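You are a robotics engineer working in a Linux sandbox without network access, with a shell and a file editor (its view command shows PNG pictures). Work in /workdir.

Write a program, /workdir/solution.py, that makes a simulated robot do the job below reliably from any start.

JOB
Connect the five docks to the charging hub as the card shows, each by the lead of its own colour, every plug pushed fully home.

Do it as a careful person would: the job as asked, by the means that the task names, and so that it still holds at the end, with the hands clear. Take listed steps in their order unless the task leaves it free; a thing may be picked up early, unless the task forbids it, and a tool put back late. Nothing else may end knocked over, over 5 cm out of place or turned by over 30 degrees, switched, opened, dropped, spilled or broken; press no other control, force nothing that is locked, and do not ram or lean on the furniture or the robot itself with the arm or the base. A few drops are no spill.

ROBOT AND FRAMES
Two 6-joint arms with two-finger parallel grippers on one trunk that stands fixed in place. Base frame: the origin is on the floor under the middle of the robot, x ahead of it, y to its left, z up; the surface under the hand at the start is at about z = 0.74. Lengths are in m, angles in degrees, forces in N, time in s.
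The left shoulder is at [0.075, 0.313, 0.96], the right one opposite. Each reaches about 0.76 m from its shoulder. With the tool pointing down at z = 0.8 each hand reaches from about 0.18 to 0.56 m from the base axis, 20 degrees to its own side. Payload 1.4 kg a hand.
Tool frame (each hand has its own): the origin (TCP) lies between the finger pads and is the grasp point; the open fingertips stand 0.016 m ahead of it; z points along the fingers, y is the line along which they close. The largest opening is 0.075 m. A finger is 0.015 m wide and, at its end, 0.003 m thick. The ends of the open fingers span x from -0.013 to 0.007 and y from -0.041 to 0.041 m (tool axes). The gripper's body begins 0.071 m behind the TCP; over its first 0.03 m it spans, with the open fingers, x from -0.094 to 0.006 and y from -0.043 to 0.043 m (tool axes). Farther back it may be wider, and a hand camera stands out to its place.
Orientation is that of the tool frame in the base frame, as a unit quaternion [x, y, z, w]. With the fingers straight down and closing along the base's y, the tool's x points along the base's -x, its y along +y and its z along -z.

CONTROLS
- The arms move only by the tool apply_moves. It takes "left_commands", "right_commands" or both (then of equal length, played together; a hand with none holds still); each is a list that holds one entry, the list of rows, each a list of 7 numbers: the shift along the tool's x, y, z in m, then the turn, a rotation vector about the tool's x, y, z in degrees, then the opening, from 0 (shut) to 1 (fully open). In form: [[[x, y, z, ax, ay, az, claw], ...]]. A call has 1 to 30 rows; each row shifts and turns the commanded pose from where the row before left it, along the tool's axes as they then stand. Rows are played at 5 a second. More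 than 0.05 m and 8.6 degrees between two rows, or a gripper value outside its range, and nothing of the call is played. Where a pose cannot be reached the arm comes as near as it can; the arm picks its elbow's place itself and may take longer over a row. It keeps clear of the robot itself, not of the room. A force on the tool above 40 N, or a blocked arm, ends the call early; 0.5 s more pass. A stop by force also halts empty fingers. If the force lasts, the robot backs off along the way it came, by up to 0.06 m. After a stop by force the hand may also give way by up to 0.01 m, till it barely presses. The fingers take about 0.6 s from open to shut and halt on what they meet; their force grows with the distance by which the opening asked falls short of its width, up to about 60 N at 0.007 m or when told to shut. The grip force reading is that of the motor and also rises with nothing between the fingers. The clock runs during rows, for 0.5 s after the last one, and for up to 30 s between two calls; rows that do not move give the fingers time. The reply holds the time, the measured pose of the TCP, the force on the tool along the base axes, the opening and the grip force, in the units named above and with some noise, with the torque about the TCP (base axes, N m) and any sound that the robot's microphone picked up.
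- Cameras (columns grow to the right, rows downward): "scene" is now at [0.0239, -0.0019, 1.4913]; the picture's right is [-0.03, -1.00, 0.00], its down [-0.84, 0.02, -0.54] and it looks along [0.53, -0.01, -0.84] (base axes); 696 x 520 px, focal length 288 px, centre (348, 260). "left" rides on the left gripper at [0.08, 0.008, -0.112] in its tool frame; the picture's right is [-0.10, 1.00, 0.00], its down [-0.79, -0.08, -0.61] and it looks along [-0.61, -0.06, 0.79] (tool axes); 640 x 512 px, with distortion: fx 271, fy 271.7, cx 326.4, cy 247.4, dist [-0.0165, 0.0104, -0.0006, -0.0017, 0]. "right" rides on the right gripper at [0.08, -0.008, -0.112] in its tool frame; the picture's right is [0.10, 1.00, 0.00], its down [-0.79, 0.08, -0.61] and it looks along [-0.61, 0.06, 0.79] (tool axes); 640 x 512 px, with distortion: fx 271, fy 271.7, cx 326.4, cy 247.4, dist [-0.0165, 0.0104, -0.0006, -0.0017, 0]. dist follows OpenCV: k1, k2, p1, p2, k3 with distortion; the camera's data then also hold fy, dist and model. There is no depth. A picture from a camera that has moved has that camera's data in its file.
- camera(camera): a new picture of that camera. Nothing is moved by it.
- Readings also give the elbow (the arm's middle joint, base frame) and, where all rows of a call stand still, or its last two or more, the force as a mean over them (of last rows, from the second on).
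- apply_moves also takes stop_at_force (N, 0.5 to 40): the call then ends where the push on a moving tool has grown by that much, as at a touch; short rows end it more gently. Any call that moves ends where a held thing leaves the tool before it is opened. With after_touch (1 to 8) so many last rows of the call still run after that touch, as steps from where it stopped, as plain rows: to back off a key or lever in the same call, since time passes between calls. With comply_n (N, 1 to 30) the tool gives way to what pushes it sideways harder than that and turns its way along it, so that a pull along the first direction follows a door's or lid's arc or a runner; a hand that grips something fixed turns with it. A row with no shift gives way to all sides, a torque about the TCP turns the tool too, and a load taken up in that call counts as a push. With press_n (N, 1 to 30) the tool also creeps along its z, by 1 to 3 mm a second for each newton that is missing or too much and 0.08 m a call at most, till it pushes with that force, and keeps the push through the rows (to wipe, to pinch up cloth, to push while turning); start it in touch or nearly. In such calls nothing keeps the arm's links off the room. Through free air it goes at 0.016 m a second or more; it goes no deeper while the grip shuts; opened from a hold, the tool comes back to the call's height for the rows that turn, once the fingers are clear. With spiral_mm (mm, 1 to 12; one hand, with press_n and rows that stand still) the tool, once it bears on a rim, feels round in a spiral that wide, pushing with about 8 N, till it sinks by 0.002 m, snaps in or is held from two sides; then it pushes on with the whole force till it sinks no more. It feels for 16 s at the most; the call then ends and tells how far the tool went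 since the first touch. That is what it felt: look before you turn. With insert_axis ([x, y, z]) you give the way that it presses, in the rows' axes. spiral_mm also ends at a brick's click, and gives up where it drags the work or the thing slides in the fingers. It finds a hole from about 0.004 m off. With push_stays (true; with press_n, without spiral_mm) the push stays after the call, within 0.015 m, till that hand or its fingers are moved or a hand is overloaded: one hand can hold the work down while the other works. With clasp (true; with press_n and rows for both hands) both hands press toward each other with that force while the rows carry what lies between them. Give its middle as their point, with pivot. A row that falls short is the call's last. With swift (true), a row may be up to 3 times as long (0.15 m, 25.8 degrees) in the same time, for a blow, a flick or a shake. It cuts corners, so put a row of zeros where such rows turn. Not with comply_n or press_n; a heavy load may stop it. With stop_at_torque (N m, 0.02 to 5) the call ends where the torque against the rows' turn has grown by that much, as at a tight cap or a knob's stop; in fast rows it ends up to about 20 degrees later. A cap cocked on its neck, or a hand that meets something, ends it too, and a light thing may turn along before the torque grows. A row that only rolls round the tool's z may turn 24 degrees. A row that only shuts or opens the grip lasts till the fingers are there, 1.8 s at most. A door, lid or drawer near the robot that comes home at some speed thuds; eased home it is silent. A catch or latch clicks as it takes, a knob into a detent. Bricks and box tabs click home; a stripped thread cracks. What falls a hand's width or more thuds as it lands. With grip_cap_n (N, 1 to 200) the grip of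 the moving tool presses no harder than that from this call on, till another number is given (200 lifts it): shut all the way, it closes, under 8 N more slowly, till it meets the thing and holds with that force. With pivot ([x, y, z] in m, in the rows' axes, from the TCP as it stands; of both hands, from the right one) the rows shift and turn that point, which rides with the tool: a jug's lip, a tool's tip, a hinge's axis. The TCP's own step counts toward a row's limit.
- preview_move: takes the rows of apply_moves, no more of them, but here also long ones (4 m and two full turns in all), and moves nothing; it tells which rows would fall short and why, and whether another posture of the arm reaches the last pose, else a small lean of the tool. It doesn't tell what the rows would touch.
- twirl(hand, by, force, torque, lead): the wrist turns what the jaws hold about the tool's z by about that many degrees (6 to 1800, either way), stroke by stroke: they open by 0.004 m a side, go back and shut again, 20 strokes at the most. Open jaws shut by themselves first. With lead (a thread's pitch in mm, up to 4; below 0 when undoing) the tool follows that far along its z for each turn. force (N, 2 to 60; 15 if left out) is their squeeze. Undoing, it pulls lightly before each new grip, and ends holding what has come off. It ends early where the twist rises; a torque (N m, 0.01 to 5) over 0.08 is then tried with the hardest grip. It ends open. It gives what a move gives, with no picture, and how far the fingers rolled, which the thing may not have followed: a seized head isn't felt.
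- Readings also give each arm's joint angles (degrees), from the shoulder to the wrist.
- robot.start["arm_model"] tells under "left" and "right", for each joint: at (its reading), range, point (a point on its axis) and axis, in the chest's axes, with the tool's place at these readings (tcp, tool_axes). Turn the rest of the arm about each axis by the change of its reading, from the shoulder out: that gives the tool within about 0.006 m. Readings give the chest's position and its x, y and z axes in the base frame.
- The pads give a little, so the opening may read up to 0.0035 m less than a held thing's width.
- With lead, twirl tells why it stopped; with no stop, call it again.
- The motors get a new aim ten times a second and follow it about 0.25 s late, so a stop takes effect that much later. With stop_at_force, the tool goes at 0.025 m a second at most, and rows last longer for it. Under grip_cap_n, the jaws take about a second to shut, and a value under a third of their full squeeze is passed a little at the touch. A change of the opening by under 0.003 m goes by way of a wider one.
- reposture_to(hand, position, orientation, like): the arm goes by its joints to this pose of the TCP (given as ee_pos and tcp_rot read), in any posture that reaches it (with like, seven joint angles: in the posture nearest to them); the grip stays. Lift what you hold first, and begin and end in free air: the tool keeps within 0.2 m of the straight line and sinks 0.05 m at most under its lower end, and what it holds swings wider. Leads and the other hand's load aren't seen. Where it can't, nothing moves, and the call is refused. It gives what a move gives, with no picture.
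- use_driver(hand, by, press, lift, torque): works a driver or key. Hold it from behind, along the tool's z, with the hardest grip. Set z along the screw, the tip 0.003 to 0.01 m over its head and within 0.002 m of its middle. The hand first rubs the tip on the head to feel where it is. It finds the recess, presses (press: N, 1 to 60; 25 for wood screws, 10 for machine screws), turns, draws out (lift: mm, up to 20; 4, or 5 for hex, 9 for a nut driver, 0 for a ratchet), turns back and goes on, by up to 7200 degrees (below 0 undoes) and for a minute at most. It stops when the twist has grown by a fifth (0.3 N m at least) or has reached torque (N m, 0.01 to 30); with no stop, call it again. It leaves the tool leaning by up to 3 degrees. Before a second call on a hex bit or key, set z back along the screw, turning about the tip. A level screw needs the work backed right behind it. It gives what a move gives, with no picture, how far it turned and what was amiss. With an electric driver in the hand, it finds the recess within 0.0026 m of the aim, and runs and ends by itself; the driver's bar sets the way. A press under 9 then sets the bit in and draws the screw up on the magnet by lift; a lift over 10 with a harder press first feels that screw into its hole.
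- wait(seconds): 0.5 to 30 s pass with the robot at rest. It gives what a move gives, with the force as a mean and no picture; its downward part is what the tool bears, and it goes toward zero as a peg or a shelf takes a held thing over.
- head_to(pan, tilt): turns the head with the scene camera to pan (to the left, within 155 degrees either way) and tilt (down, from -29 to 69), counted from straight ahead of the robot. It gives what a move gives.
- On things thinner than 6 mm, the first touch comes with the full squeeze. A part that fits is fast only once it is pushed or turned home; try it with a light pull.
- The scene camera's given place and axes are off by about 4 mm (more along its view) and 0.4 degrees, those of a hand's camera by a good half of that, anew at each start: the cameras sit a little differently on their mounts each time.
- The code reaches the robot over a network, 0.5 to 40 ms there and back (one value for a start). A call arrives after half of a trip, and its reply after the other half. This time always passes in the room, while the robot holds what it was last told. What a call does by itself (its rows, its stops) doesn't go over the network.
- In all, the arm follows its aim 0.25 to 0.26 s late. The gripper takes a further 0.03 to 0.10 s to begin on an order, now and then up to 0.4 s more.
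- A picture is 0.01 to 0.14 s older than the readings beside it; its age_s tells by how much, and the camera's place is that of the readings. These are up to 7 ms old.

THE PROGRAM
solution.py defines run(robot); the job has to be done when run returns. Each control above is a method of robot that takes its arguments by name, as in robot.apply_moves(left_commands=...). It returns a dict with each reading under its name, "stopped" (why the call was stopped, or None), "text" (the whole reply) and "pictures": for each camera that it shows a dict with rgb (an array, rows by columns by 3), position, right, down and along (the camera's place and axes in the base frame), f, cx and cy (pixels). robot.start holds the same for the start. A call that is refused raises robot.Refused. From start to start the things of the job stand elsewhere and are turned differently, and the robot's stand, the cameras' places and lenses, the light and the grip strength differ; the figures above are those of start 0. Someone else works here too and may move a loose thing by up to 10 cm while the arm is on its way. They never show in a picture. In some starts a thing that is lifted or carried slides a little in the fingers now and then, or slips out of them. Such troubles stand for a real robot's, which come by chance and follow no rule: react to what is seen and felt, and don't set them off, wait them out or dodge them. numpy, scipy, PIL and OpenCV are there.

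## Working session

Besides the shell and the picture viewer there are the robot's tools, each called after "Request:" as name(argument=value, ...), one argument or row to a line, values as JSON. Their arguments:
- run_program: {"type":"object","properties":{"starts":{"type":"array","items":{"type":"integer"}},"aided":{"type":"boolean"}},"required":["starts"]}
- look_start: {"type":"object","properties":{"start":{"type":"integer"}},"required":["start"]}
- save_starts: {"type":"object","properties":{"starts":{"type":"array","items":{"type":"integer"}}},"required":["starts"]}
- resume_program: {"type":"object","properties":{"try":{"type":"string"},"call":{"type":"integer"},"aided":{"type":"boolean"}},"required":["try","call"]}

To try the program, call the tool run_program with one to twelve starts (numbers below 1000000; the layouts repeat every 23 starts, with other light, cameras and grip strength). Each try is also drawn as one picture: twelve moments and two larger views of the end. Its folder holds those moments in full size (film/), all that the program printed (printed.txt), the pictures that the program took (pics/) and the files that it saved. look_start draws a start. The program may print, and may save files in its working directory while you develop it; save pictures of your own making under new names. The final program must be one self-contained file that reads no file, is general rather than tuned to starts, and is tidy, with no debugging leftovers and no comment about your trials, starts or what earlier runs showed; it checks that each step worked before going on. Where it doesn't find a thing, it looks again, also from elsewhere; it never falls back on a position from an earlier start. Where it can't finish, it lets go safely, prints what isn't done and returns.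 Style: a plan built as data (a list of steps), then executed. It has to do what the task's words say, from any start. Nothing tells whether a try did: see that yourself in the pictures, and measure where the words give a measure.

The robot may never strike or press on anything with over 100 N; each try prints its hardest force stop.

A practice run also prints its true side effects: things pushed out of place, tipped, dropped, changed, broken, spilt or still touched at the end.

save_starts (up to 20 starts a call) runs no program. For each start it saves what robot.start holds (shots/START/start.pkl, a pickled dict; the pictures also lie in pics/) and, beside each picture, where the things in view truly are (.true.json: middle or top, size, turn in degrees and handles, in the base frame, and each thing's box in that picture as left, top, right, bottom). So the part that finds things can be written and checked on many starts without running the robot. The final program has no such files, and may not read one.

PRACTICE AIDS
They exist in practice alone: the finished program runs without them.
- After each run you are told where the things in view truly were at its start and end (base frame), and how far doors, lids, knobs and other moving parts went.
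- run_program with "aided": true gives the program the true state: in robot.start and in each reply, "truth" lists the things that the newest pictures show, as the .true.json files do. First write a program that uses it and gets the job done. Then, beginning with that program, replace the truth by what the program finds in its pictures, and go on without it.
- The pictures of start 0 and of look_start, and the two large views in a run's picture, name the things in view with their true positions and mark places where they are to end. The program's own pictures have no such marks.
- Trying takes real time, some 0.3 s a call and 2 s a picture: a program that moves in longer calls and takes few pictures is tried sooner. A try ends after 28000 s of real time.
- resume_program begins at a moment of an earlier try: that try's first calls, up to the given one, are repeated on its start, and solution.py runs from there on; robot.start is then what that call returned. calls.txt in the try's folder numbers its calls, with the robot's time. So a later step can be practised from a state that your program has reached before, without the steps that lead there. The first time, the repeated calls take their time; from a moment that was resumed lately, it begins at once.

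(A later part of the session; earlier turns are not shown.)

View /workdir/dev/v.png

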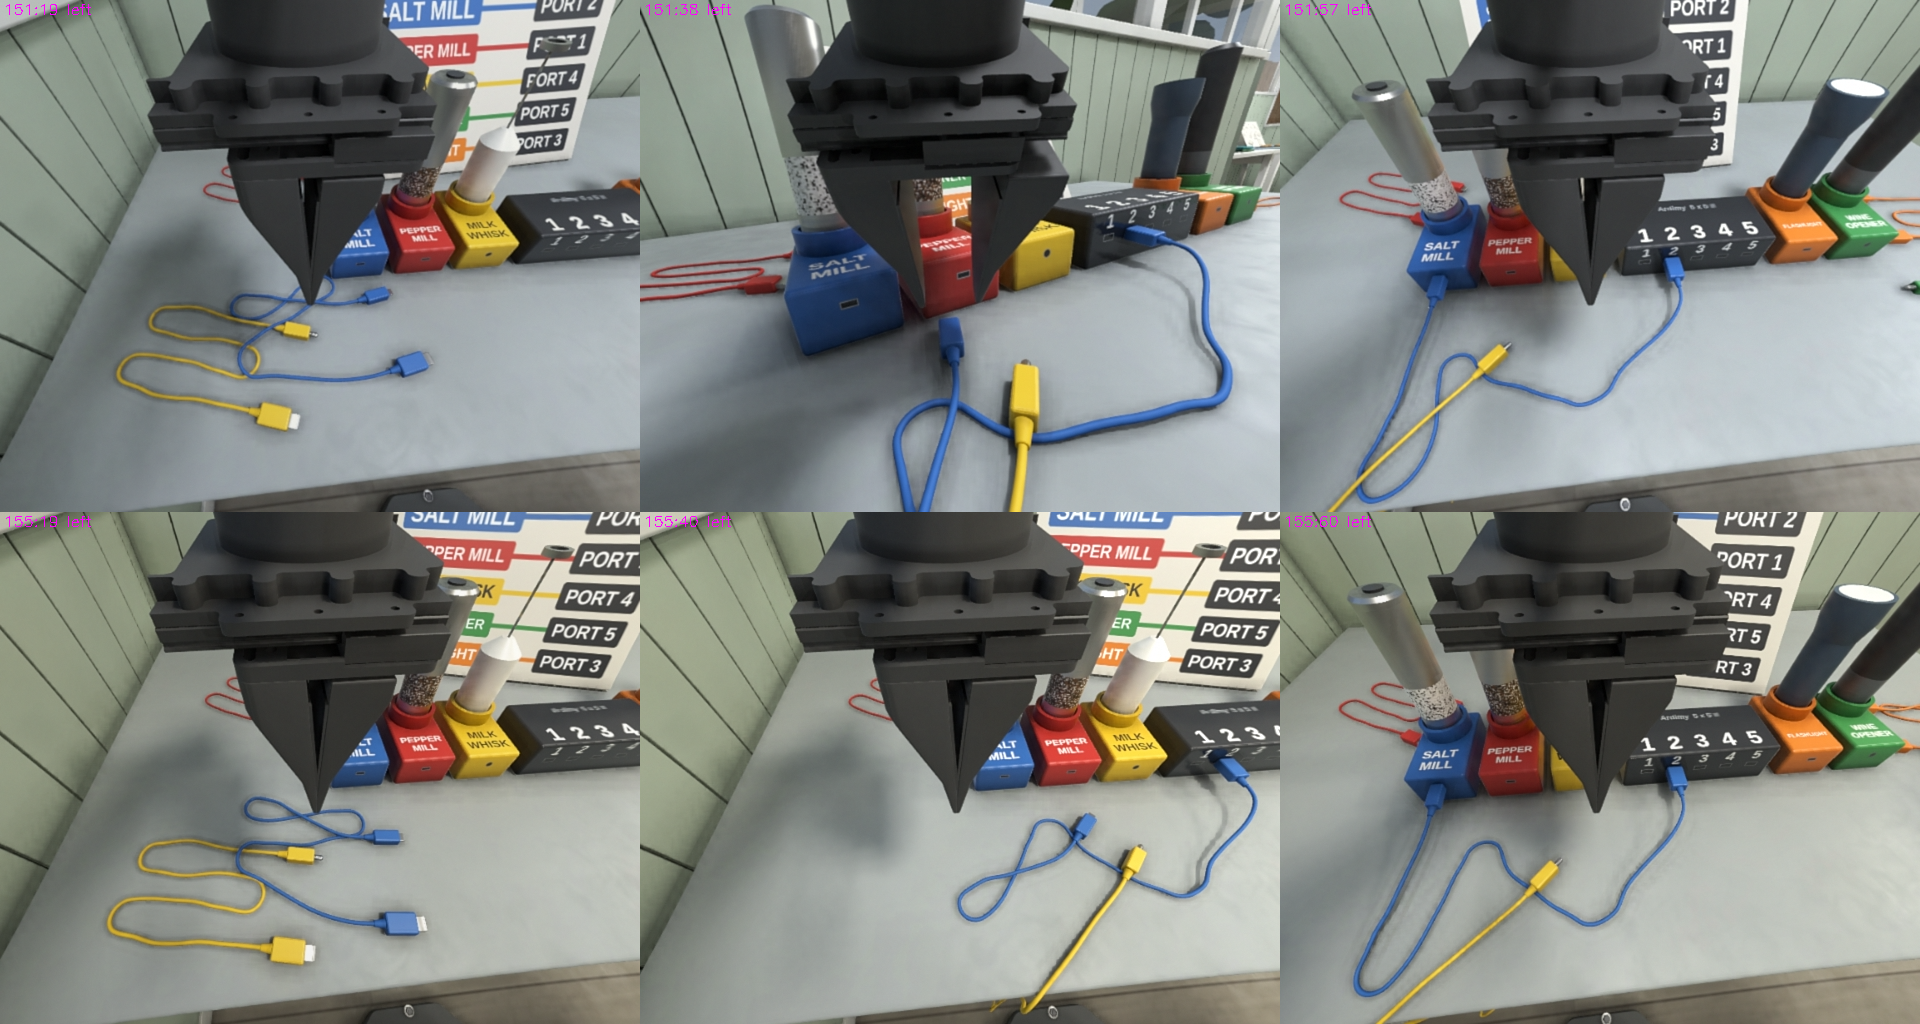

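```bash
cd /workdir && ls && wc -l src/*.py && ls runs | tail -30 && cat src/e_job.py
```

```text
__pycache__
dev
old
pics
runs
shots
solution.py
src
start0
  231 src/a_geom.py
  285 src/b_view.py
   67 src/b_wcard.py
  267 src/b_xleads.py
  418 src/c_arm.py
  219 src/d_plan.py
  399 src/e_job.py
 1886 total
012_start127
012_start92
012_start99
013_start138
013_start139
013_start140
013_start141
013_start142
013_start143
013_start144
013_start145
013_start146
013_start147
013_start148
013_start149
014_start163
014_start166
014_start171
015_start150
015_start151
015_start152
015_start153
015_start154
015_start155
015_start156
015_start157
015_start158
015_start159
015_start160
015_start186


# ---------------------------------------------------------------- the job

# From where each hand looks over the table: its place and tilt, and the middle of what it sees well.
LOOKOUTS = [("left", (-0.11, 0.37, 0.17), 0, (-0.1, 0.37)), ("left", (0.04, 0.47, 0.16), 22, (0.13, 0.42)),
            ("left", (-0.11, 0.14, 0.17), 0, (-0.1, 0.14)), ("right", (-0.11, -0.3, 0.17), 0, (-0.1, -0.3)),
            ("right", (0.04, -0.4, 0.16), 22, (0.13, -0.35)), ("right", (-0.11, -0.07, 0.17), 0, (-0.1, -0.07))]
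# Sideways and upward offsets for successive tries at a socket.
NUDGES = np.array([(0, 0.0012), (0, 0.002), (0, 0), (0.0012, 0.0012), (-0.0012, 0.0012)])
# The course of a push: the depth that the tongue's tip is aimed at, and the share of the force.
PUSH = np.array([(0.001, 0), (0.004, 0), (0.007, 0), (0.01, 0), (0.01, 0.08), (0.01, 0.2), (0.01, 0.4), (0.01, 0.7),
                 (0.01, 1), (0.01, 1), (0.01, 1), (0.009, 0.6), (0.008, 0.25), (0.006, 0)])
# How a plug may have moved in the fingers: the first guess along it and upward, the doubt of those two
# and of its pitch, and by how much that guess has to fit better than the others.
SLIDES = [(0, 0, 0.003, 0.0007, 0.04, 0), (-0.005, 0, 0.003, 0.0007, 0.04, 0.02), (0.005, 0, 0.003, 0.0007, 0.04, 0.02),
          (0, 0, 0.003, 0.003, 0.12, 0.12), (0, -0.004, 0.003, 0.003, 0.12, 0.12)]


class Job:
    def __init__(self, robot):
        self.rig = Rig(robot)
        self.table = self.ports = None
        self.planners = {}
        self.inspected = 0

    def carry_out(self, plan):
        """Run the steps in their order, each up to its number of tries. True if all of them worked."""
        return all([self.attempt(*step) for step in plan])

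    def attempt(self, tries, action, *arguments):
        for _ in range(tries):
            try:
                if action(*arguments) is not False:
                    return True
            except Setback as setback:
                print(f"{action.__name__} {' '.join(map(str, arguments))}: {setback}")
                self.let_go()
        return False

    def socket(self, colour, kind):
        return Pose([0, PORT_Y[self.ports[colour]] if kind == "hub" else DOCK_Y[colour], SOCKET_Z])

    def planner(self, colour, kind):
        return self.planners.setdefault((colour, kind), Planner(self.rig, colour, kind, self.socket(colour, kind)))

    def missing(self):
        return [(colour, kind) for colour in COLOURS for kind in PLUG_SIZE
                if not self.table or (colour, kind) not in self.table.seated]

    def use(self, arm):
        """Clear the other arm away."""
        if self.rig.active not in (None, arm):
            self.rig.active.park()
        self.rig.active = arm
        arm.regain_aim()
        return arm

    def park(self, side):
        self.rig.arms[side].park()
        if self.rig.active is self.rig.arms[side]:
            self.rig.active = None

    # Getting to know the scene

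    def find_scene(self):
        for pan, tilt in ((0, 58), (-10, 50), (10, 64), (0, 45)):
            self.rig.call("head_to", pan=pan, tilt=tilt)
            view = View(self.rig.call("camera", camera="scene")["pictures"]["scene"])
            station = find_station(view)
            if station:
                view.camera = station.inv() * view.camera
                card = Card(view)
                if card.match > 0.45:
                    card.read(view)
                    self.rig.calibration = Calibration(station)
                    self.rig.table = self.table = Table(card)
                    return
        raise Setback("the charging station and its card were not found")

    def calibrate(self, side):
        arm, mount = self.use(self.rig.arms[side]), None
        for y in (0.06, 0.12, 0.0, 0.18):
            arm.travel(Pose([-0.12, 0.02 + arm.sign * y, 0.05], hand_axes(0, np.radians(20))), opening=0.075)
            if not mount:
                mount = fit_fingertips(View(self.rig.call("camera", camera=side)["pictures"][side]), arm.mount)
                arm.mount = mount or arm.mount
            if arm.look().fixed and mount:
                return
        raise Setback("the hand's camera could not be calibrated")

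    def look_over(self, number):
        side, place, tilt, _ = LOOKOUTS[number]
        arm = self.use(self.rig.arms[side])
        arm.travel(Pose(place, hand_axes(0, np.radians(tilt))), opening=0)
        view = arm.look()
        self.table.take_in(view, {colour for colour, _ in self.missing()})
        if not self.table.card.ports():
            self.table.card.read(view)
        LOG("seen", number, self.table.show())

    def read_card(self):
        card = self.table.card
        for y in (0.0, 0.08, -0.08, 0.16):
            if card.ports():
                break
            arm = self.use(self.rig.arms["right" if card.place[1] + y < 0.15 else "left"])
            arm.travel(Pose([-0.08, card.place[1] + y - 0.03, 0.2], hand_axes(0, np.radians(25))), opening=0)
            card.read(arm.look())
        self.ports = card.ports()
        if not self.ports:
            raise Setback("the card could not be read")

    def rank(self, colour):
        """Leads on the left come first, and on each side those that no other lead lies in the way of."""
        places = [plug.pose.p for plug in self.table.plugs[colour]] or [np.array([1, DOCK_Y[colour]])]
        return places[0][1] < 0, min(place[0] + 0.5 * abs(place[1]) for place in places)

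    # Getting hold of a plug

    def connect(self, colour, kind):
        """Take the plug and bring it to its socket, or at least nearer. True once it is seated."""
        self.check_sounds()
        if (colour, kind) not in self.table.seated:
            planner = self.planner(colour, kind)
            hold = self.approach(planner)
            LOG("HOLD", colour, kind, hold.purpose, hold.arm.side, "cost %.1f" % hold.cost, hold.pose.p, "tilt %.0f" % np.degrees(np.arccos(-hold.pose.R[2, 2])), "heading %.0f" % np.degrees(np.arctan2(-hold.pose.R[0, 1], hold.pose.R[1, 1])), hold.end and hold.end.p)
            planner.tried.append(hold.pose)
            {"insert": self.insert, "shift": self.shift, "rake": self.rake}[hold.purpose](hold, planner)
        return (colour, kind) in self.table.seated

    def search(self, planner):
        """Look from one place after another, beginning near where the plug is thought to be, until there is a hold."""
        plug, side = self.table.plug(planner.colour, planner.kind), self.rig.active and self.rig.active.side
        near = (plug.pose.p if plug else self.table.last_seen[planner.colour, planner.kind])[:2]
        for number in np.argsort([np.linalg.norm(out[3] - near) + 0.1 * (out[0] != side) for out in LOOKOUTS]):
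            self.look_over(number)
            hold = planner.choose() if self.table.plug(planner.colour, planner.kind) else NO_HOLD
            if hold.purpose:
                return hold
        return planner.choose()

    def approach(self, planner):
        """Hover over the best grip, looking and choosing anew until the choice stands."""
        colour, kind = planner.colour, planner.kind
        hold, searched = planner.choose() if self.table.plug(colour, kind) else NO_HOLD, False
        for turn in range(6):
            if not (hold.purpose or searched):
                hold, searched = self.search(planner), True
            if not hold.purpose:
                break
            arm, hover, plug = self.use(hold.arm), hold.pose.shifted(HOVER), self.table.plug(colour, kind)
            planner.tried.append(hold.pose)
            arm.travel(hover, opening=hold.opening, lift=0.07)
            planner.tried.pop()
            self.table.take_in(arm.look(), [colour])
            LOG("hover", hold.purpose, self.table.show(colour), (arm.pose().p - hover.p) * 1000)
            if plug and not self.table.plug(colour, kind):
                self.table.last_seen[colour, kind] = plug.pose.p
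                hold, searched = NO_HOLD, False
                continue
            hold = planner.choose(0.3 + 0.6 * turn)
            if hold.arm is arm and np.linalg.norm(hover.twist_to(hold.pose.shifted(HOVER)) * Chain.SCALE) < 0.035:
                return hold
        raise Setback("no grip on it was found")

    def pick_up(self, hold, planner):
        """Close the fingers on the plug and lift it off the table."""
        arm, plug = hold.arm, self.table.plug(planner.colour, planner.kind)
        arm.touch_down(hold.pose, hold.opening)
        arm.close()
        tool = arm.pose()
        height = tool(REAR_CORNER)[2]
        LOG("took", "gap %.1f" % (arm.gap * 1000), (tool.p - hold.pose.p) * 1000, "height %.1f" % (height * 1000), "plug z %.1f" % (plug.pose.p[2] * 1000))
        self.table.forget(plug.colour)
        if arm.gap < 0.008:
            raise Setback("the fingers missed it")
        side = tool.R[:, 1] * np.sign(tool.R[:, 1] @ np.cross(UP, plug.pose.R[:, 0]))
        ahead = unit(np.cross(side, UP))
        place = np.r_[plug.pose.p[:2], plug.size[2] / 2 + (height if height < 0.0025 else 0)]
        arm.held = plug.placed(tool.inv() * Pose(place, np.c_[ahead, side, np.cross(ahead, side)]))
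        arm.held.pose.p[1] = 0
        arm.go(hold.pose.shifted(0.02 * UP))

    def check_hold(self, arm):
        """Look where the plug sits in the fingers. False if the picture does not tell."""
        plug = arm.held
        if not plug.fills(arm.gap):
            raise Setback(f"the fingers are {arm.gap * 1000:.1f} mm apart, which is not its width")
        view = arm.look()
        guess, ignore, fits = view.tool * plug.pose, dock_mask(view, plug.colour), []
        for along, up, doubt_along, doubt_up, doubt_pitch, handicap in SLIDES:
            modes = np.diag([doubt_along, 0.0006, doubt_up, 0.015, doubt_pitch, 0.015]) @ np.kron(np.eye(2), guess.R.T)
            fits.append(plug.placed(guess * Pose([along, 0, up])).refined(view, modes.T @ modes, (6, 3, 2), ignore, 0.0004))
            fits[-1].fit -= handicap
        seen = max(fits, key=lambda fitted: fitted.fit)
        front, rear = seen.pose.local(view.tool(np.array([FRONT_CORNER, REAR_CORNER])))
        LOG("held", fits.index(seen), "fit %.2f" % seen.fit, (guess.local(seen.pose.p) * 1000).round(1), np.degrees(rotvec(guess.R.T @ seen.pose.R)).round(1), "front %.1f" % (front[0] * 1000), "rear z %.1f" % (rear[2] * 1000), "| free %.2f" % (fits[3].fit + 0.12), (guess.local(fits[3].pose.p) * 1000).round(1))
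        if seen.fit < 0.3:
            return False
        plug.pose = view.tool.inv() * seen.pose
        if not (-0.004 < front[0] < 0.0125 and rear[2] < 0.003):
            raise Setback("it sits badly in the fingers")
        return True

    # Plugging in

    def at_socket(self, plug, depth, sideways=0.0, up=0.0):
        """The pose of the hand that holds the plug with the tongue's tip that deep in its socket."""
        offset = [depth - plug.tongue - plug.size[0] / 2, sideways, up]
        return self.socket(plug.colour, plug.kind).shifted(offset) * plug.pose.inv()

    def insert(self, hold, planner):
        self.pick_up(hold, planner)
        arm, plug = hold.arm, hold.arm.held
        for _, kind in [key for key in self.missing() if key[0] == plug.colour]:
            if Plug(plug.colour, kind, plug.pose).fills(arm.gap):
                plug.kind = kind
        if not self.check_hold(arm):
            raise Setback("it is not seen in the fingers")
        # The plug leads the way, so that its cable trails straight behind it, and turns only near the socket.
        port = self.socket(plug.colour, plug.kind).p[1]
        across = hold.pose.p[1] - port
        via = Pose([-0.085, port + 0.1 * np.sign(across), 0.047], about(2, -0.87 * np.sign(across))) * plug.pose.inv()
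        vias = [via] if abs(across) > 0.15 and arm.ease(via[None], arm.gap)[0] > 0 else []
        # There it waits where the camera does not see it against its own colour.
        waiting = (-0.035, 0, 0.018) if plug.kind == "hub" else (-0.05, -0.05 * np.sign(port), 0.02)
        self.table.last_seen[plug.colour, plug.kind] = (hold.pose.p + [-0.1, port, 0]) / 2
        arm.travel(*vias, self.at_socket(plug, *waiting), step=0.025, lift=0.06)
        # An arm that reaches across drifts sideways as it pushes; the aim allows for that.
        drift = np.array([-0.003 * np.sin(arm.q[0]) ** 3, 0])
        for offset in NUDGES:
            nudge = offset - drift
            self.check_hold(arm)
            self.line_up(arm, nudge)
            if self.push(arm, nudge):
                return self.leave(arm)
            drift = 0.6 * drift + 0.25 * np.clip((arm.pose().p - self.at_socket(plug, 0, *nudge).p)[1:], -0.004, 0.004)
            arm.go(self.at_socket(plug, -0.012, *nudge), self.at_socket(plug, *waiting))
        raise Setback("it did not go into its socket")

    def line_up(self, arm, nudge):
        """Bring the tongue right before its socket."""
        arm.go(self.at_socket(arm.held, -0.016, *nudge))
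        arm.look()
        arm.close_in(self.at_socket(arm.held, -0.006, *nudge), np.array([-0.01, 0, 0]), 0.0012)

    def push(self, arm, nudge=(0, 0)):
        """Put the tongue in and push, harder each time as long as it stays there. True if the plug snaps home."""
        plug, snaps = arm.held, self.rig.snaps
        mouth, way = self.at_socket(plug, 0, *nudge), self.rig.calibration.base.R[0]
        for force in (15, 19, 22):
            depths = np.maximum(PUSH[:, 0], (arm.pose().p - mouth.p)[0])
            q = arm.solve(mouth.shifted(vectors(depths, 0, 0)))[0]
            tool, jac, _ = arm.chain.forward(q[-1])
            torques = np.r_[way, np.cross(tool.R @ plug.pose.p, way)] @ jac
            arm.follow(q, torques=force * PUSH[:, 1:] * torques, free=False)
            tip = arm.pose().p - mouth.p
            LOG("   push", force, (tip * 1000).round(1), (np.array(nudge) * 1000).round(1), "tongue %.1f" % (plug.tongue * 1000))
            if self.rig.snaps > snaps or tip[0] < max(plug.tongue - 0.0085, -0.001) or np.linalg.norm(tip[1:]) > 0.005:
                break
        return self.rig.snaps > snaps

    def leave(self, arm):
        """Let go of a seated plug."""
        plug = arm.held
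        self.table.seated[plug.colour, plug.kind] = plug.placed(self.socket(plug.colour, plug.kind).shifted([-plug.size[0] / 2, 0, 0]))
        LOG("SEATED", plug.colour, plug.kind)
        arm.open(plug.size[1] + 0.008)
        arm.go(arm.pose().shifted([-0.006, 0, 0.025]), step=0.01)

    # Moving a plug that cannot be taken straight to its socket

    def shift(self, hold, planner):
        self.pick_up(hold, planner)
        self.lay_down(hold.arm, hold.end, hold.opening)

    def lay_down(self, arm, end, opening):
        plug = arm.held
        self.table.last_seen[plug.colour, plug.kind] = (arm.pose().p + end.p) / 2
        arm.travel(end.shifted(HOVER), step=0.025, lift=0.06)
        arm.go(end, free=False)
        lying = arm.pose() * plug.pose
        self.table.plugs[plug.colour] = [plug.placed(Pose([*lying.p[:2], plug.size[2] / 2], about(2, lying.yaw)))]
        self.release(arm, opening)

    def rake(self, hold, planner):
        arm = hold.arm
        arm.touch_down(hold.pose, 0)
        self.table.forget(planner.colour)
        self.table.last_seen[planner.colour, planner.kind] = (hold.pose.p + 3 * hold.end.p) / 4
        arm.slide(hold.end)
        LOG("raked", (arm.pose().p - hold.end.p) * 1000, arm.reading("contact_force"))
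        arm.go(arm.pose().shifted(HOVER), free=False)

    @staticmethod
    def release(arm, opening):
        arm.open(opening)
        arm.go(arm.pose().shifted(HOVER), free=False)

    def put_aside(self, arm):
        """Lay the held plug where it can be taken anew."""
        plug, lying = arm.held, arm.pose() * arm.held.pose
        planner = self.planner(plug.colour, plug.kind)
        on_side = abs(arm.gap + 0.0005 - plug.size[2]) < 0.0008
        spots = planner.resting_places(plug.placed(Pose([*lying.p[:2], plug.size[1 if on_side else 2] / 2], about(2, lying.yaw))))
        _, end = planner.laying(arm, plug.pose.inv(), arm.gap + 0.012, on_side, *spots)
        LOG("aside", on_side, end and end.p)
        if end:
            if lying.p[0] > -0.04 and -0.27 < lying.p[1] < 0.35:
                arm.go(arm.pose().shifted([-0.02, 0, 0]), free=False)
            self.lay_down(arm, end, arm.gap + 0.012)

    def let_go(self):
        """Lay down whatever the hand holds, clear of the station, and lift the hand."""
        arm = self.rig.active
        if arm is None:
            return
        if arm.held and arm.gap > 0.008:
            with suppress(Setback):
                self.put_aside(arm)
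        tool = arm.pose()
        if arm.held:
            self.table.last_seen[arm.held.colour, arm.held.kind] = tool.p
        if arm.held and arm.gap > 0.008 and tool.p[2] > 0.028:
            back = min(-0.1 - tool.p[0], 0) if -0.27 < tool.p[1] < 0.35 else 0
            lowest = min(tool(REAR_CORNER)[2], tool(arm.held.corners())[:, 2].min())
            arm.go(tool.shifted([back, 0, 0]), tool.shifted([back, 0, 0.002 - lowest]), free=False)
        if arm.held or arm.pose().p[2] < 0.045:
            self.release(arm, max(arm.opening, arm.gap + 0.01))
        arm.regain_aim()

    # Making sure

    def best_arm(self, socket):
        """The arm and the tilt that suit a socket best."""
        costs = [(cost, side, tilt) for side, arm in self.rig.arms.items()
                 for cost, tilt in zip(socket_cost(arm, socket) + tilt_cost(TILTS) + 0.5 * (arm is not self.rig.active), TILTS)]
        _, side, tilt = min(costs)
        return self.use(self.rig.arms[side]), tilt

    def some_came_out(self):
        return self.rig.snaps - self.rig.pops < len(self.table.seated)

    def check_sounds(self):
        if self.some_came_out():
            self.inspect()

    def inspect(self):
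        """Look for empty sockets; if that does not explain what was heard, try one plug after another."""
        if self.inspected == self.rig.snaps + self.rig.pops:
            return
        for y in sorted((-0.182, 0, 0.222), key=lambda y: y * (-self.rig.active.sign if self.rig.active else 1)):
            arm, _ = self.best_arm(Pose([0, y, SOCKET_Z]))
            arm.travel(Pose([-0.04, y, 0.1], hand_axes(0, np.radians(20))), opening=0)
            view = arm.look()
            for place in station_marks(view, view.camera, 2)[:, :3]:
                for key in list(self.table.seated):
                    if np.allclose(place, self.socket(*key).p):
                        LOG("EMPTY", key)
                        self.unseat(*key)
        for plug in reversed(list(self.table.seated.values())):
            if self.some_came_out():
                self.press_home(plug)
        self.rig.pops = self.rig.snaps - len(self.table.seated)
        self.inspected = self.rig.snaps + self.rig.pops

    def unseat(self, colour, kind):
        self.table.last_seen[colour, kind] = self.table.seated.pop((colour, kind)).pose.p - [0.06, 0, 0]

    def press_home(self, plug):
        arm, tilt = self.best_arm(self.socket(plug.colour, plug.kind))
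        pose = grip_pose(plug.pose.p, 0.0, tilt, 0.0, SOCKET_Z - 0.005)
        arm.travel(pose.shifted(HOVER), opening=plug.size[1] + 0.008)
        arm.look()
        arm.go(pose.shifted(0.018 * UP), pose, free=False)
        arm.close()
        LOG("PRESS", plug.colour, plug.kind, "gap %.1f" % (arm.gap * 1000))
        if plug.fills(arm.gap):
            arm.held = plug.placed(arm.pose().inv() * plug.pose)
            self.push(arm)
            self.leave(arm)
        else:
            self.unseat(plug.colour, plug.kind)
            self.release(arm, plug.size[1] + 0.008)


def run(robot):
    job = Job(robot)
    # A step is the number of tries it gets, an action and its arguments.
    finding = [(1, job.park, "left"), (1, job.park, "right"), (2, job.find_scene)]
    survey = [(2, job.calibrate, "right"), (2, job.look_over, 4), (2, job.look_over, 3),
              (2, job.calibrate, "left"), (2, job.look_over, 1), (2, job.look_over, 0), (2, job.read_card)]
    ending = [(3, job.park, "left"), (3, job.park, "right")]
    if job.carry_out(finding) and job.carry_out(survey):
        wiring = [(7, job.connect, colour, kind) for colour in sorted(COLOURS, key=job.rank) for kind in ("hub", "dock")]
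        job.carry_out((wiring + [(2, job.inspect)]) * 3)
    job.carry_out(ending)
    print("Not connected:", ", ".join(f"the {colour} {kind} plug" for colour, kind in job.missing()) or "nothing")
```

```bash
cd /workdir && cat src/d_plan.py
```

```text
# ---------------------------------------------------------------- choosing a grip

# The purpose is to "insert" the plug, to "shift" it or to "rake" it nearer by its cable; the last two stop at the pose end.
Hold = namedtuple("Hold", "cost arm pose opening purpose end")
NO_HOLD = Hold(np.inf, None, None, None, None, None)
HOVER = 0.035 * UP
TILTS = np.radians([20, 25, 30, 35, 40])
# The hand's turn from the line to its shoulder, its tilt and its roll; rolled, it reaches farthest.
RAKE_POSTURES = np.radians([(turn, tilt, 0) for turn in (-35, 0, 35) for tilt in (20, 32, 42)] + [(0, 44, -90), (0, 44, 90)])
# Where a plug is easy to take: before the station and on either side of it.
EASY_GROUND = (np.array([[-0.14, -0.44, -1], [-0.14, 0.42, -1], [-0.14, -0.44, -1]]),
               np.array([[-0.08, 0.51, 1], [0.04, 0.51, 1], [0.04, -0.33, 1]]), 0)


def grip_pose(point, heading, tilt, ahead, height):
    """The hand with its fingertips reaching that far ahead of the point, and down to that height."""
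    axes = hand_axes(heading, tilt)
    place = point + about(2, heading)[..., 0] * np.asarray(ahead)[..., None] - apply(axes, FRONT_CORNER)
    place[..., 2] = height - apply(axes, REAR_CORNER)[..., 2]
    return Pose(place, axes)


def rake_pose(point, shoulder, turn, tilt, roll):
    """The shut hand with the lowest edge of its fingertips on the table at the point."""
    axes = hand_axes(np.arctan2(*(point - shoulder).T[1::-1]) + turn, tilt) @ about(2, roll)
    edge = np.where(roll[:, None] == 0, REAR_CORNER, (FRONT_CORNER + REAR_CORNER) / 2)
    return Pose(point * [1, 1, 0] - apply(axes, edge), axes)


def price(ease):
    return np.where(ease > 0, 2 * (1 - ease) ** 2, np.inf)


def tilt_cost(tilt):
    return 3 * np.abs(tilt - np.radians(25))


def socket_cost(arm, socket):
    """For each tilt, the cost of this arm's pushing a plug home."""
    return price(arm.ease(grip_pose(socket.p, 0 * TILTS, TILTS, 0 * TILTS, SOCKET_Z - 0.005), 0.018, room=-1))


class Planner:
    """Finds the best grip for bringing one plug nearer to its socket."""

    def __init__(self, rig, colour, kind, socket):
        self.rig, self.table = rig, rig.table
        self.colour, self.kind, self.socket = colour, kind, socket
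        self.tried, self.inertia = [], 0

    def choose(self, inertia=0.3):
        """The best hold; inertia is the cost of leaving the place where the hand is."""
        plug = self.table.plug(self.colour, self.kind)
        best, self.inertia = NO_HOLD, inertia
        for least, search in ((0, self.to_insert), (2.5, self.to_shift), (3.2, self.to_rake)):
            if best.cost > least and (plug or search == self.to_rake):
                for arm in self.rig.arms.values():
                    hold = search(arm, plug)
                    if hold.cost + least < best.cost:
                        best = hold._replace(cost=hold.cost + least)
        return best

    def anchor(self):
        """The lead's other plug, if that is seated."""
        return next((plug for (colour, _), plug in self.table.seated.items() if colour == self.colour), None)

    def grip_cost(self, arm, poses, widths, openings, clutter):
        """The cost of going down on these poses: reach, room, things under the fingers, earlier tries."""
        cost = price(np.minimum(arm.ease(poses, openings), arm.ease(poses.shifted(HOVER), openings)))
        along, share, side = combinations(np.linspace(-0.009, 0.009, 4), np.linspace(0, 1, 4), (-1, 1))
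        across = side[:, None] * (widths / 2 + 0.004 + share[:, None] * (openings - widths) / 2)
        under = poses(vectors(along[:, None], across, 0.016))
        cost = cost + 4 * sample(clutter, self.table.cell(under)).mean(0)
        for pose in self.tried:
            cost = cost + 1.5 * np.exp(-((pose.twist_to(poses) / np.repeat([0.02, 0.4], 3)) ** 2).sum(-1))
        apart = np.linalg.norm(arm.pose().twist_to(poses.shifted(HOVER)) * Chain.SCALE, axis=-1)
        return cost + self.inertia * np.minimum(apart / 0.04, 1) + 0.2 * (arm is not self.rig.active)

    def plug_grips(self, arm, plug, turns, tilts):
        """Grips on the plug, the hand turned from it by turns; with their openings, tilts and costs."""
        turn, tilt = combinations(turns, tilts)
        skew = np.abs(np.sin(turn))
        poses = grip_pose(plug.pose.p, plug.pose.yaw + turn, tilt, np.full(len(turn), 0.006), 0.001)
        widths = plug.width + 0.7 * plug.size[0] * skew
        openings = widths + 0.013
        cost = self.grip_cost(arm, poses, widths, openings, self.table.clutter(but=plug))
        return poses, openings, tilt, cost + 4 * skew + tilt_cost(tilt) / 3

    def to_insert(self, arm, plug):
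        at_socket = socket_cost(arm, self.socket)
        if plug.on_side or np.isinf(at_socket).all():
            return NO_HOLD
        poses, openings, tilt, cost = self.plug_grips(arm, plug, np.radians(np.arange(-30, 31, 10)), TILTS)
        cost += at_socket[np.searchsorted(TILTS, tilt)] + 2 / 3 * tilt_cost(tilt)
        best = cost.argmin()
        return Hold(cost[best], arm, poses[best], openings[best], "insert", None)

    def to_shift(self, arm, plug):
        turns = np.radians(np.r_[-30:31:15, 150:211:15])
        poses, openings, _, costs = self.plug_grips(arm, plug, turns, np.radians([0, 10, 20, 30, 40]))
        if np.isinf(costs).all():
            return NO_HOLD
        spots, best = self.resting_places(plug), NO_HOLD
        for i in np.argsort(costs)[:min(5, np.isfinite(costs).sum())]:
            heading = np.arctan2(-poses[i].R[0, 1], poses[i].R[1, 1])
            heading += np.pi * (np.cos(heading - plug.pose.yaw) < 0)
            grip = Pose(plug.pose.p, about(2, heading)).inv() * poses[i]
            cost, end = self.laying(arm, grip, openings[i], plug.on_side, *spots)
            if costs[i] + cost < best.cost:
                best = Hold(costs[i] + cost, arm, poses[i], openings[i], "shift", end)
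        return best

    @staticmethod
    def laying(arm, grip, opening, on_side, spots, spot_cost):
        """The cost of laying a plug flat on the best of the spots, and the hand's pose for it.

        The grip is the hand's pose in an upright frame at the plug; a plug held on its side is rolled over."""
        least, best = np.inf, None
        for roll, height in [(roll, height) for roll in (-1, 1) for height in (0.008, 0.02)] if on_side else [(0, 0.001)]:
            ends = (spots * Pose(R=about(0, roll)) * grip).shifted(height * UP)
            cost = spot_cost + 20 * height + price(np.minimum(arm.ease(ends, opening), arm.ease(ends.shifted(HOVER), opening)))
            if len(cost) and cost.min() < least:
                least, best = cost.min(), ends[cost.argmin()]
        return least, best

    def resting_places(self, plug):
        """The best free places from which an arm could take the plug straight to its socket, with their costs."""
        x, y, heading = combinations((-0.13, -0.1, -0.07), np.arange(-0.45, 0.55, 0.025), np.radians(np.arange(-90, 91, 22.5)))
        places = vectors(x, y, plug.pose.p[2])
        cost = np.full(len(x), np.inf)
        for arm in self.rig.arms.values():
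            at_socket = socket_cost(arm, self.socket)
            if np.isfinite(at_socket).any():
                tilt = np.full(len(x), TILTS[(at_socket + tilt_cost(TILTS)).argmin()])
                ease = np.min([arm.ease(grip_pose(places, heading + doubt, tilt, 0 * x + 0.006, 0.001), 0.032)
                               for doubt in (-0.25, 0.25)], 0)
                cost = np.minimum(cost, price(ease) + at_socket.min())
        crowd = cv2.GaussianBlur(self.table.clutter(but=plug), (0, 0), 6)
        way = places - plug.pose.p
        length = np.linalg.norm(way, axis=1)
        trailing = (unit(way) * about(2, heading)[..., 0]).sum(1) * np.minimum(length / 0.15, 1)
        cost += 5 * sample(crowd, self.table.cell(places)) + length + 0.2 * np.abs(wrap(heading - plug.pose.yaw)) - 0.3 * trailing
        if self.anchor():
            cost[np.linalg.norm(places - self.anchor().pose.p, axis=1) > 0.4] = np.inf
        best = np.argsort(cost)[:min(120, np.isfinite(cost).sum())]
        return Pose(places, about(2, heading))[best], cost[best] + 0.2

    def cable_lengths(self, points, plug):
        """Roughly how much cable there is between each point and the wanted plug."""
        other = self.anchor() or next(iter(self.table.plugs[self.colour]), None)
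        if not (plug or other):
            return np.zeros(len(points))
        nodes = np.vstack([(plug or other).pose(SLEEVE[1]), points])
        gaps = np.linalg.norm(nodes[:, None] - nodes, axis=-1)
        weights, previous = dijkstra(gaps * np.clip(gaps / 0.008, 1, 6) + 1e-6, indices=0, return_predecessors=True)
        lengths = np.zeros(len(nodes))
        for k in np.argsort(weights)[1:]:
            lengths[k] = lengths[previous[k]] + gaps[k, previous[k]]
        return lengths[1:] if plug else lengths.max() - lengths[1:]

    def strokes(self, plug):
        """The best strokes across the cable for drawing the plug to easy ground: starts, ends and costs."""
        points, headings = self.table.cable_points(self.colour)
        lengths = self.cable_lengths(points, plug)
        i, angle, run = combinations(np.nonzero(self.table.plainly_cable(self.colour, points, headings))[0],
                                     np.radians(np.arange(0, 360, 20)), (0.05, 0.08, 0.12, 0.17, 0.23, 0.3))
        way = about(2, angle)[..., 0]
        starts, ends = points[i] - 0.015 * way, points[i] + run[:, None] * way
        now = plug.pose.p * [1, 1, 0] if plug else points[lengths.argmin()]
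        to_edge = np.minimum(ends[:, :2] - TABLE[0], TABLE[1] - ends[:, :2]).min(1)
        keep = (np.abs(np.sin(angle - headings[i])) > 0.7) & (to_edge > np.maximum(0.11 - 0.5 * lengths[i], 0.05))
        trailing = lengths[i]
        if self.anchor():
            # Once it is straight, the cable runs round the fingers as round a pulley.
            before, after = (np.linalg.norm(places - self.anchor().pose.p, axis=1) for places in (points[i], ends))
            keep &= (before > 0.1) & (after < np.maximum(LEAD_LENGTH - 0.15, before))
            trailing = np.minimum(trailing, LEAD_LENGTH - 0.06 - after)
        drawn = np.maximum(np.linalg.norm(now - ends, axis=1) - trailing - 0.03, 0.004)
        starts, ends, drawn, length = starts[keep], ends[keep], drawn[keep, None], (3 * lengths[i] - 2 * trailing)[keep]
        course = now + np.linspace(0.3, 1, 6)[:, None, None] * drawn * unit(ends - now)
        low, high = np.moveaxis(np.array(list(station_boxes().values())), 1, 0)
        clutter, shares = self.table.clutter(but=plug), np.linspace(0, 1, 40)[:, None, None]
        others = cv2.dilate(self.table.clutter(lead=self.colour), disc(3))
        cost = (20 * np.maximum(distance_to(course[-1], *EASY_GROUND), 0) + 3 * length + 0.02 / drawn[:, 0]
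                + 40 * np.maximum(0.015 - distance_to(course, low, high, 0).min(0), 0)
                + 3 * sample(cv2.GaussianBlur(others, (0, 0), 6), self.table.cell(course[-1]))
                + 3 * sample(cv2.GaussianBlur(clutter, (0, 0), 2.5), self.table.cell(starts))
                + np.linalg.norm(ends - starts, axis=1) * (1 + 40 * sample(others, self.table.cell(starts + shares * (ends - starts))).mean(0)))
        best = np.argsort(cost)
        return starts[best], ends[best], cost[best]

    def to_rake(self, arm, plug):
        """The shut fingers come down beyond the cable and draw it over the table."""
        if not self.table.plainly_cable(self.colour, *self.table.cable_points(self.colour)).any():
            return NO_HOLD
        starts, ends, costs = self.strokes(plug)
        shoulder, count, best = self.rig.calibration.base(arm.chain.points[0]), len(RAKE_POSTURES), NO_HOLD
        near = np.nonzero(np.linalg.norm(starts - shoulder, axis=1) < 0.72)[0][:1500]
        change = np.abs(RAKE_POSTURES[:, None] - RAKE_POSTURES) @ [0.2, 0, 0.3] + 0.2 * np.abs(RAKE_POSTURES[:, 2:])
        for some in np.split(near, np.arange(100, len(near), 100)):
            if not len(some) or costs[some[0]] > best.cost:
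                break
            i, posture = combinations(some, np.arange(count))
            way, shut = unit(ends[i] - starts[i]), np.zeros(len(i))
            first, last = (rake_pose(places[i], shoulder, *RAKE_POSTURES[posture].T) for places in (starts, ends))
            first_cost = self.grip_cost(arm, first, shut, shut, 0 * self.table.clutter())
            last_cost = price(np.minimum(arm.ease(last, 0), arm.ease(last.shifted(HOVER), 0)))
            for poses, cost in ((first, first_cost), (last, last_cost)):
                forward = (unit(poses.R[..., 2] * [1, 1, 0]) * way).sum(1)
                cost += np.where(forward < 0.3, 0.3 * (1 + forward), np.inf)
            total = (costs[some, None, None] + first_cost.reshape(-1, count, 1) + last_cost.reshape(-1, 1, count) + change)
            total = total.reshape(len(some), -1)
            for k in np.argsort(total.min(1))[:10]:
                start, end = (poses[count * k + j] for poses, j in zip((first, last), divmod(total[k].argmin(), count)))
                if total[k].min() < best.cost and arm.ease(arm.pose(arm.lines(arm.solve(start)[0], [end], 0.02)), 0, 0.006).all():
                    best = Hold(total[k].min(), arm, start, 0.0, "rake", end)
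        return best
```

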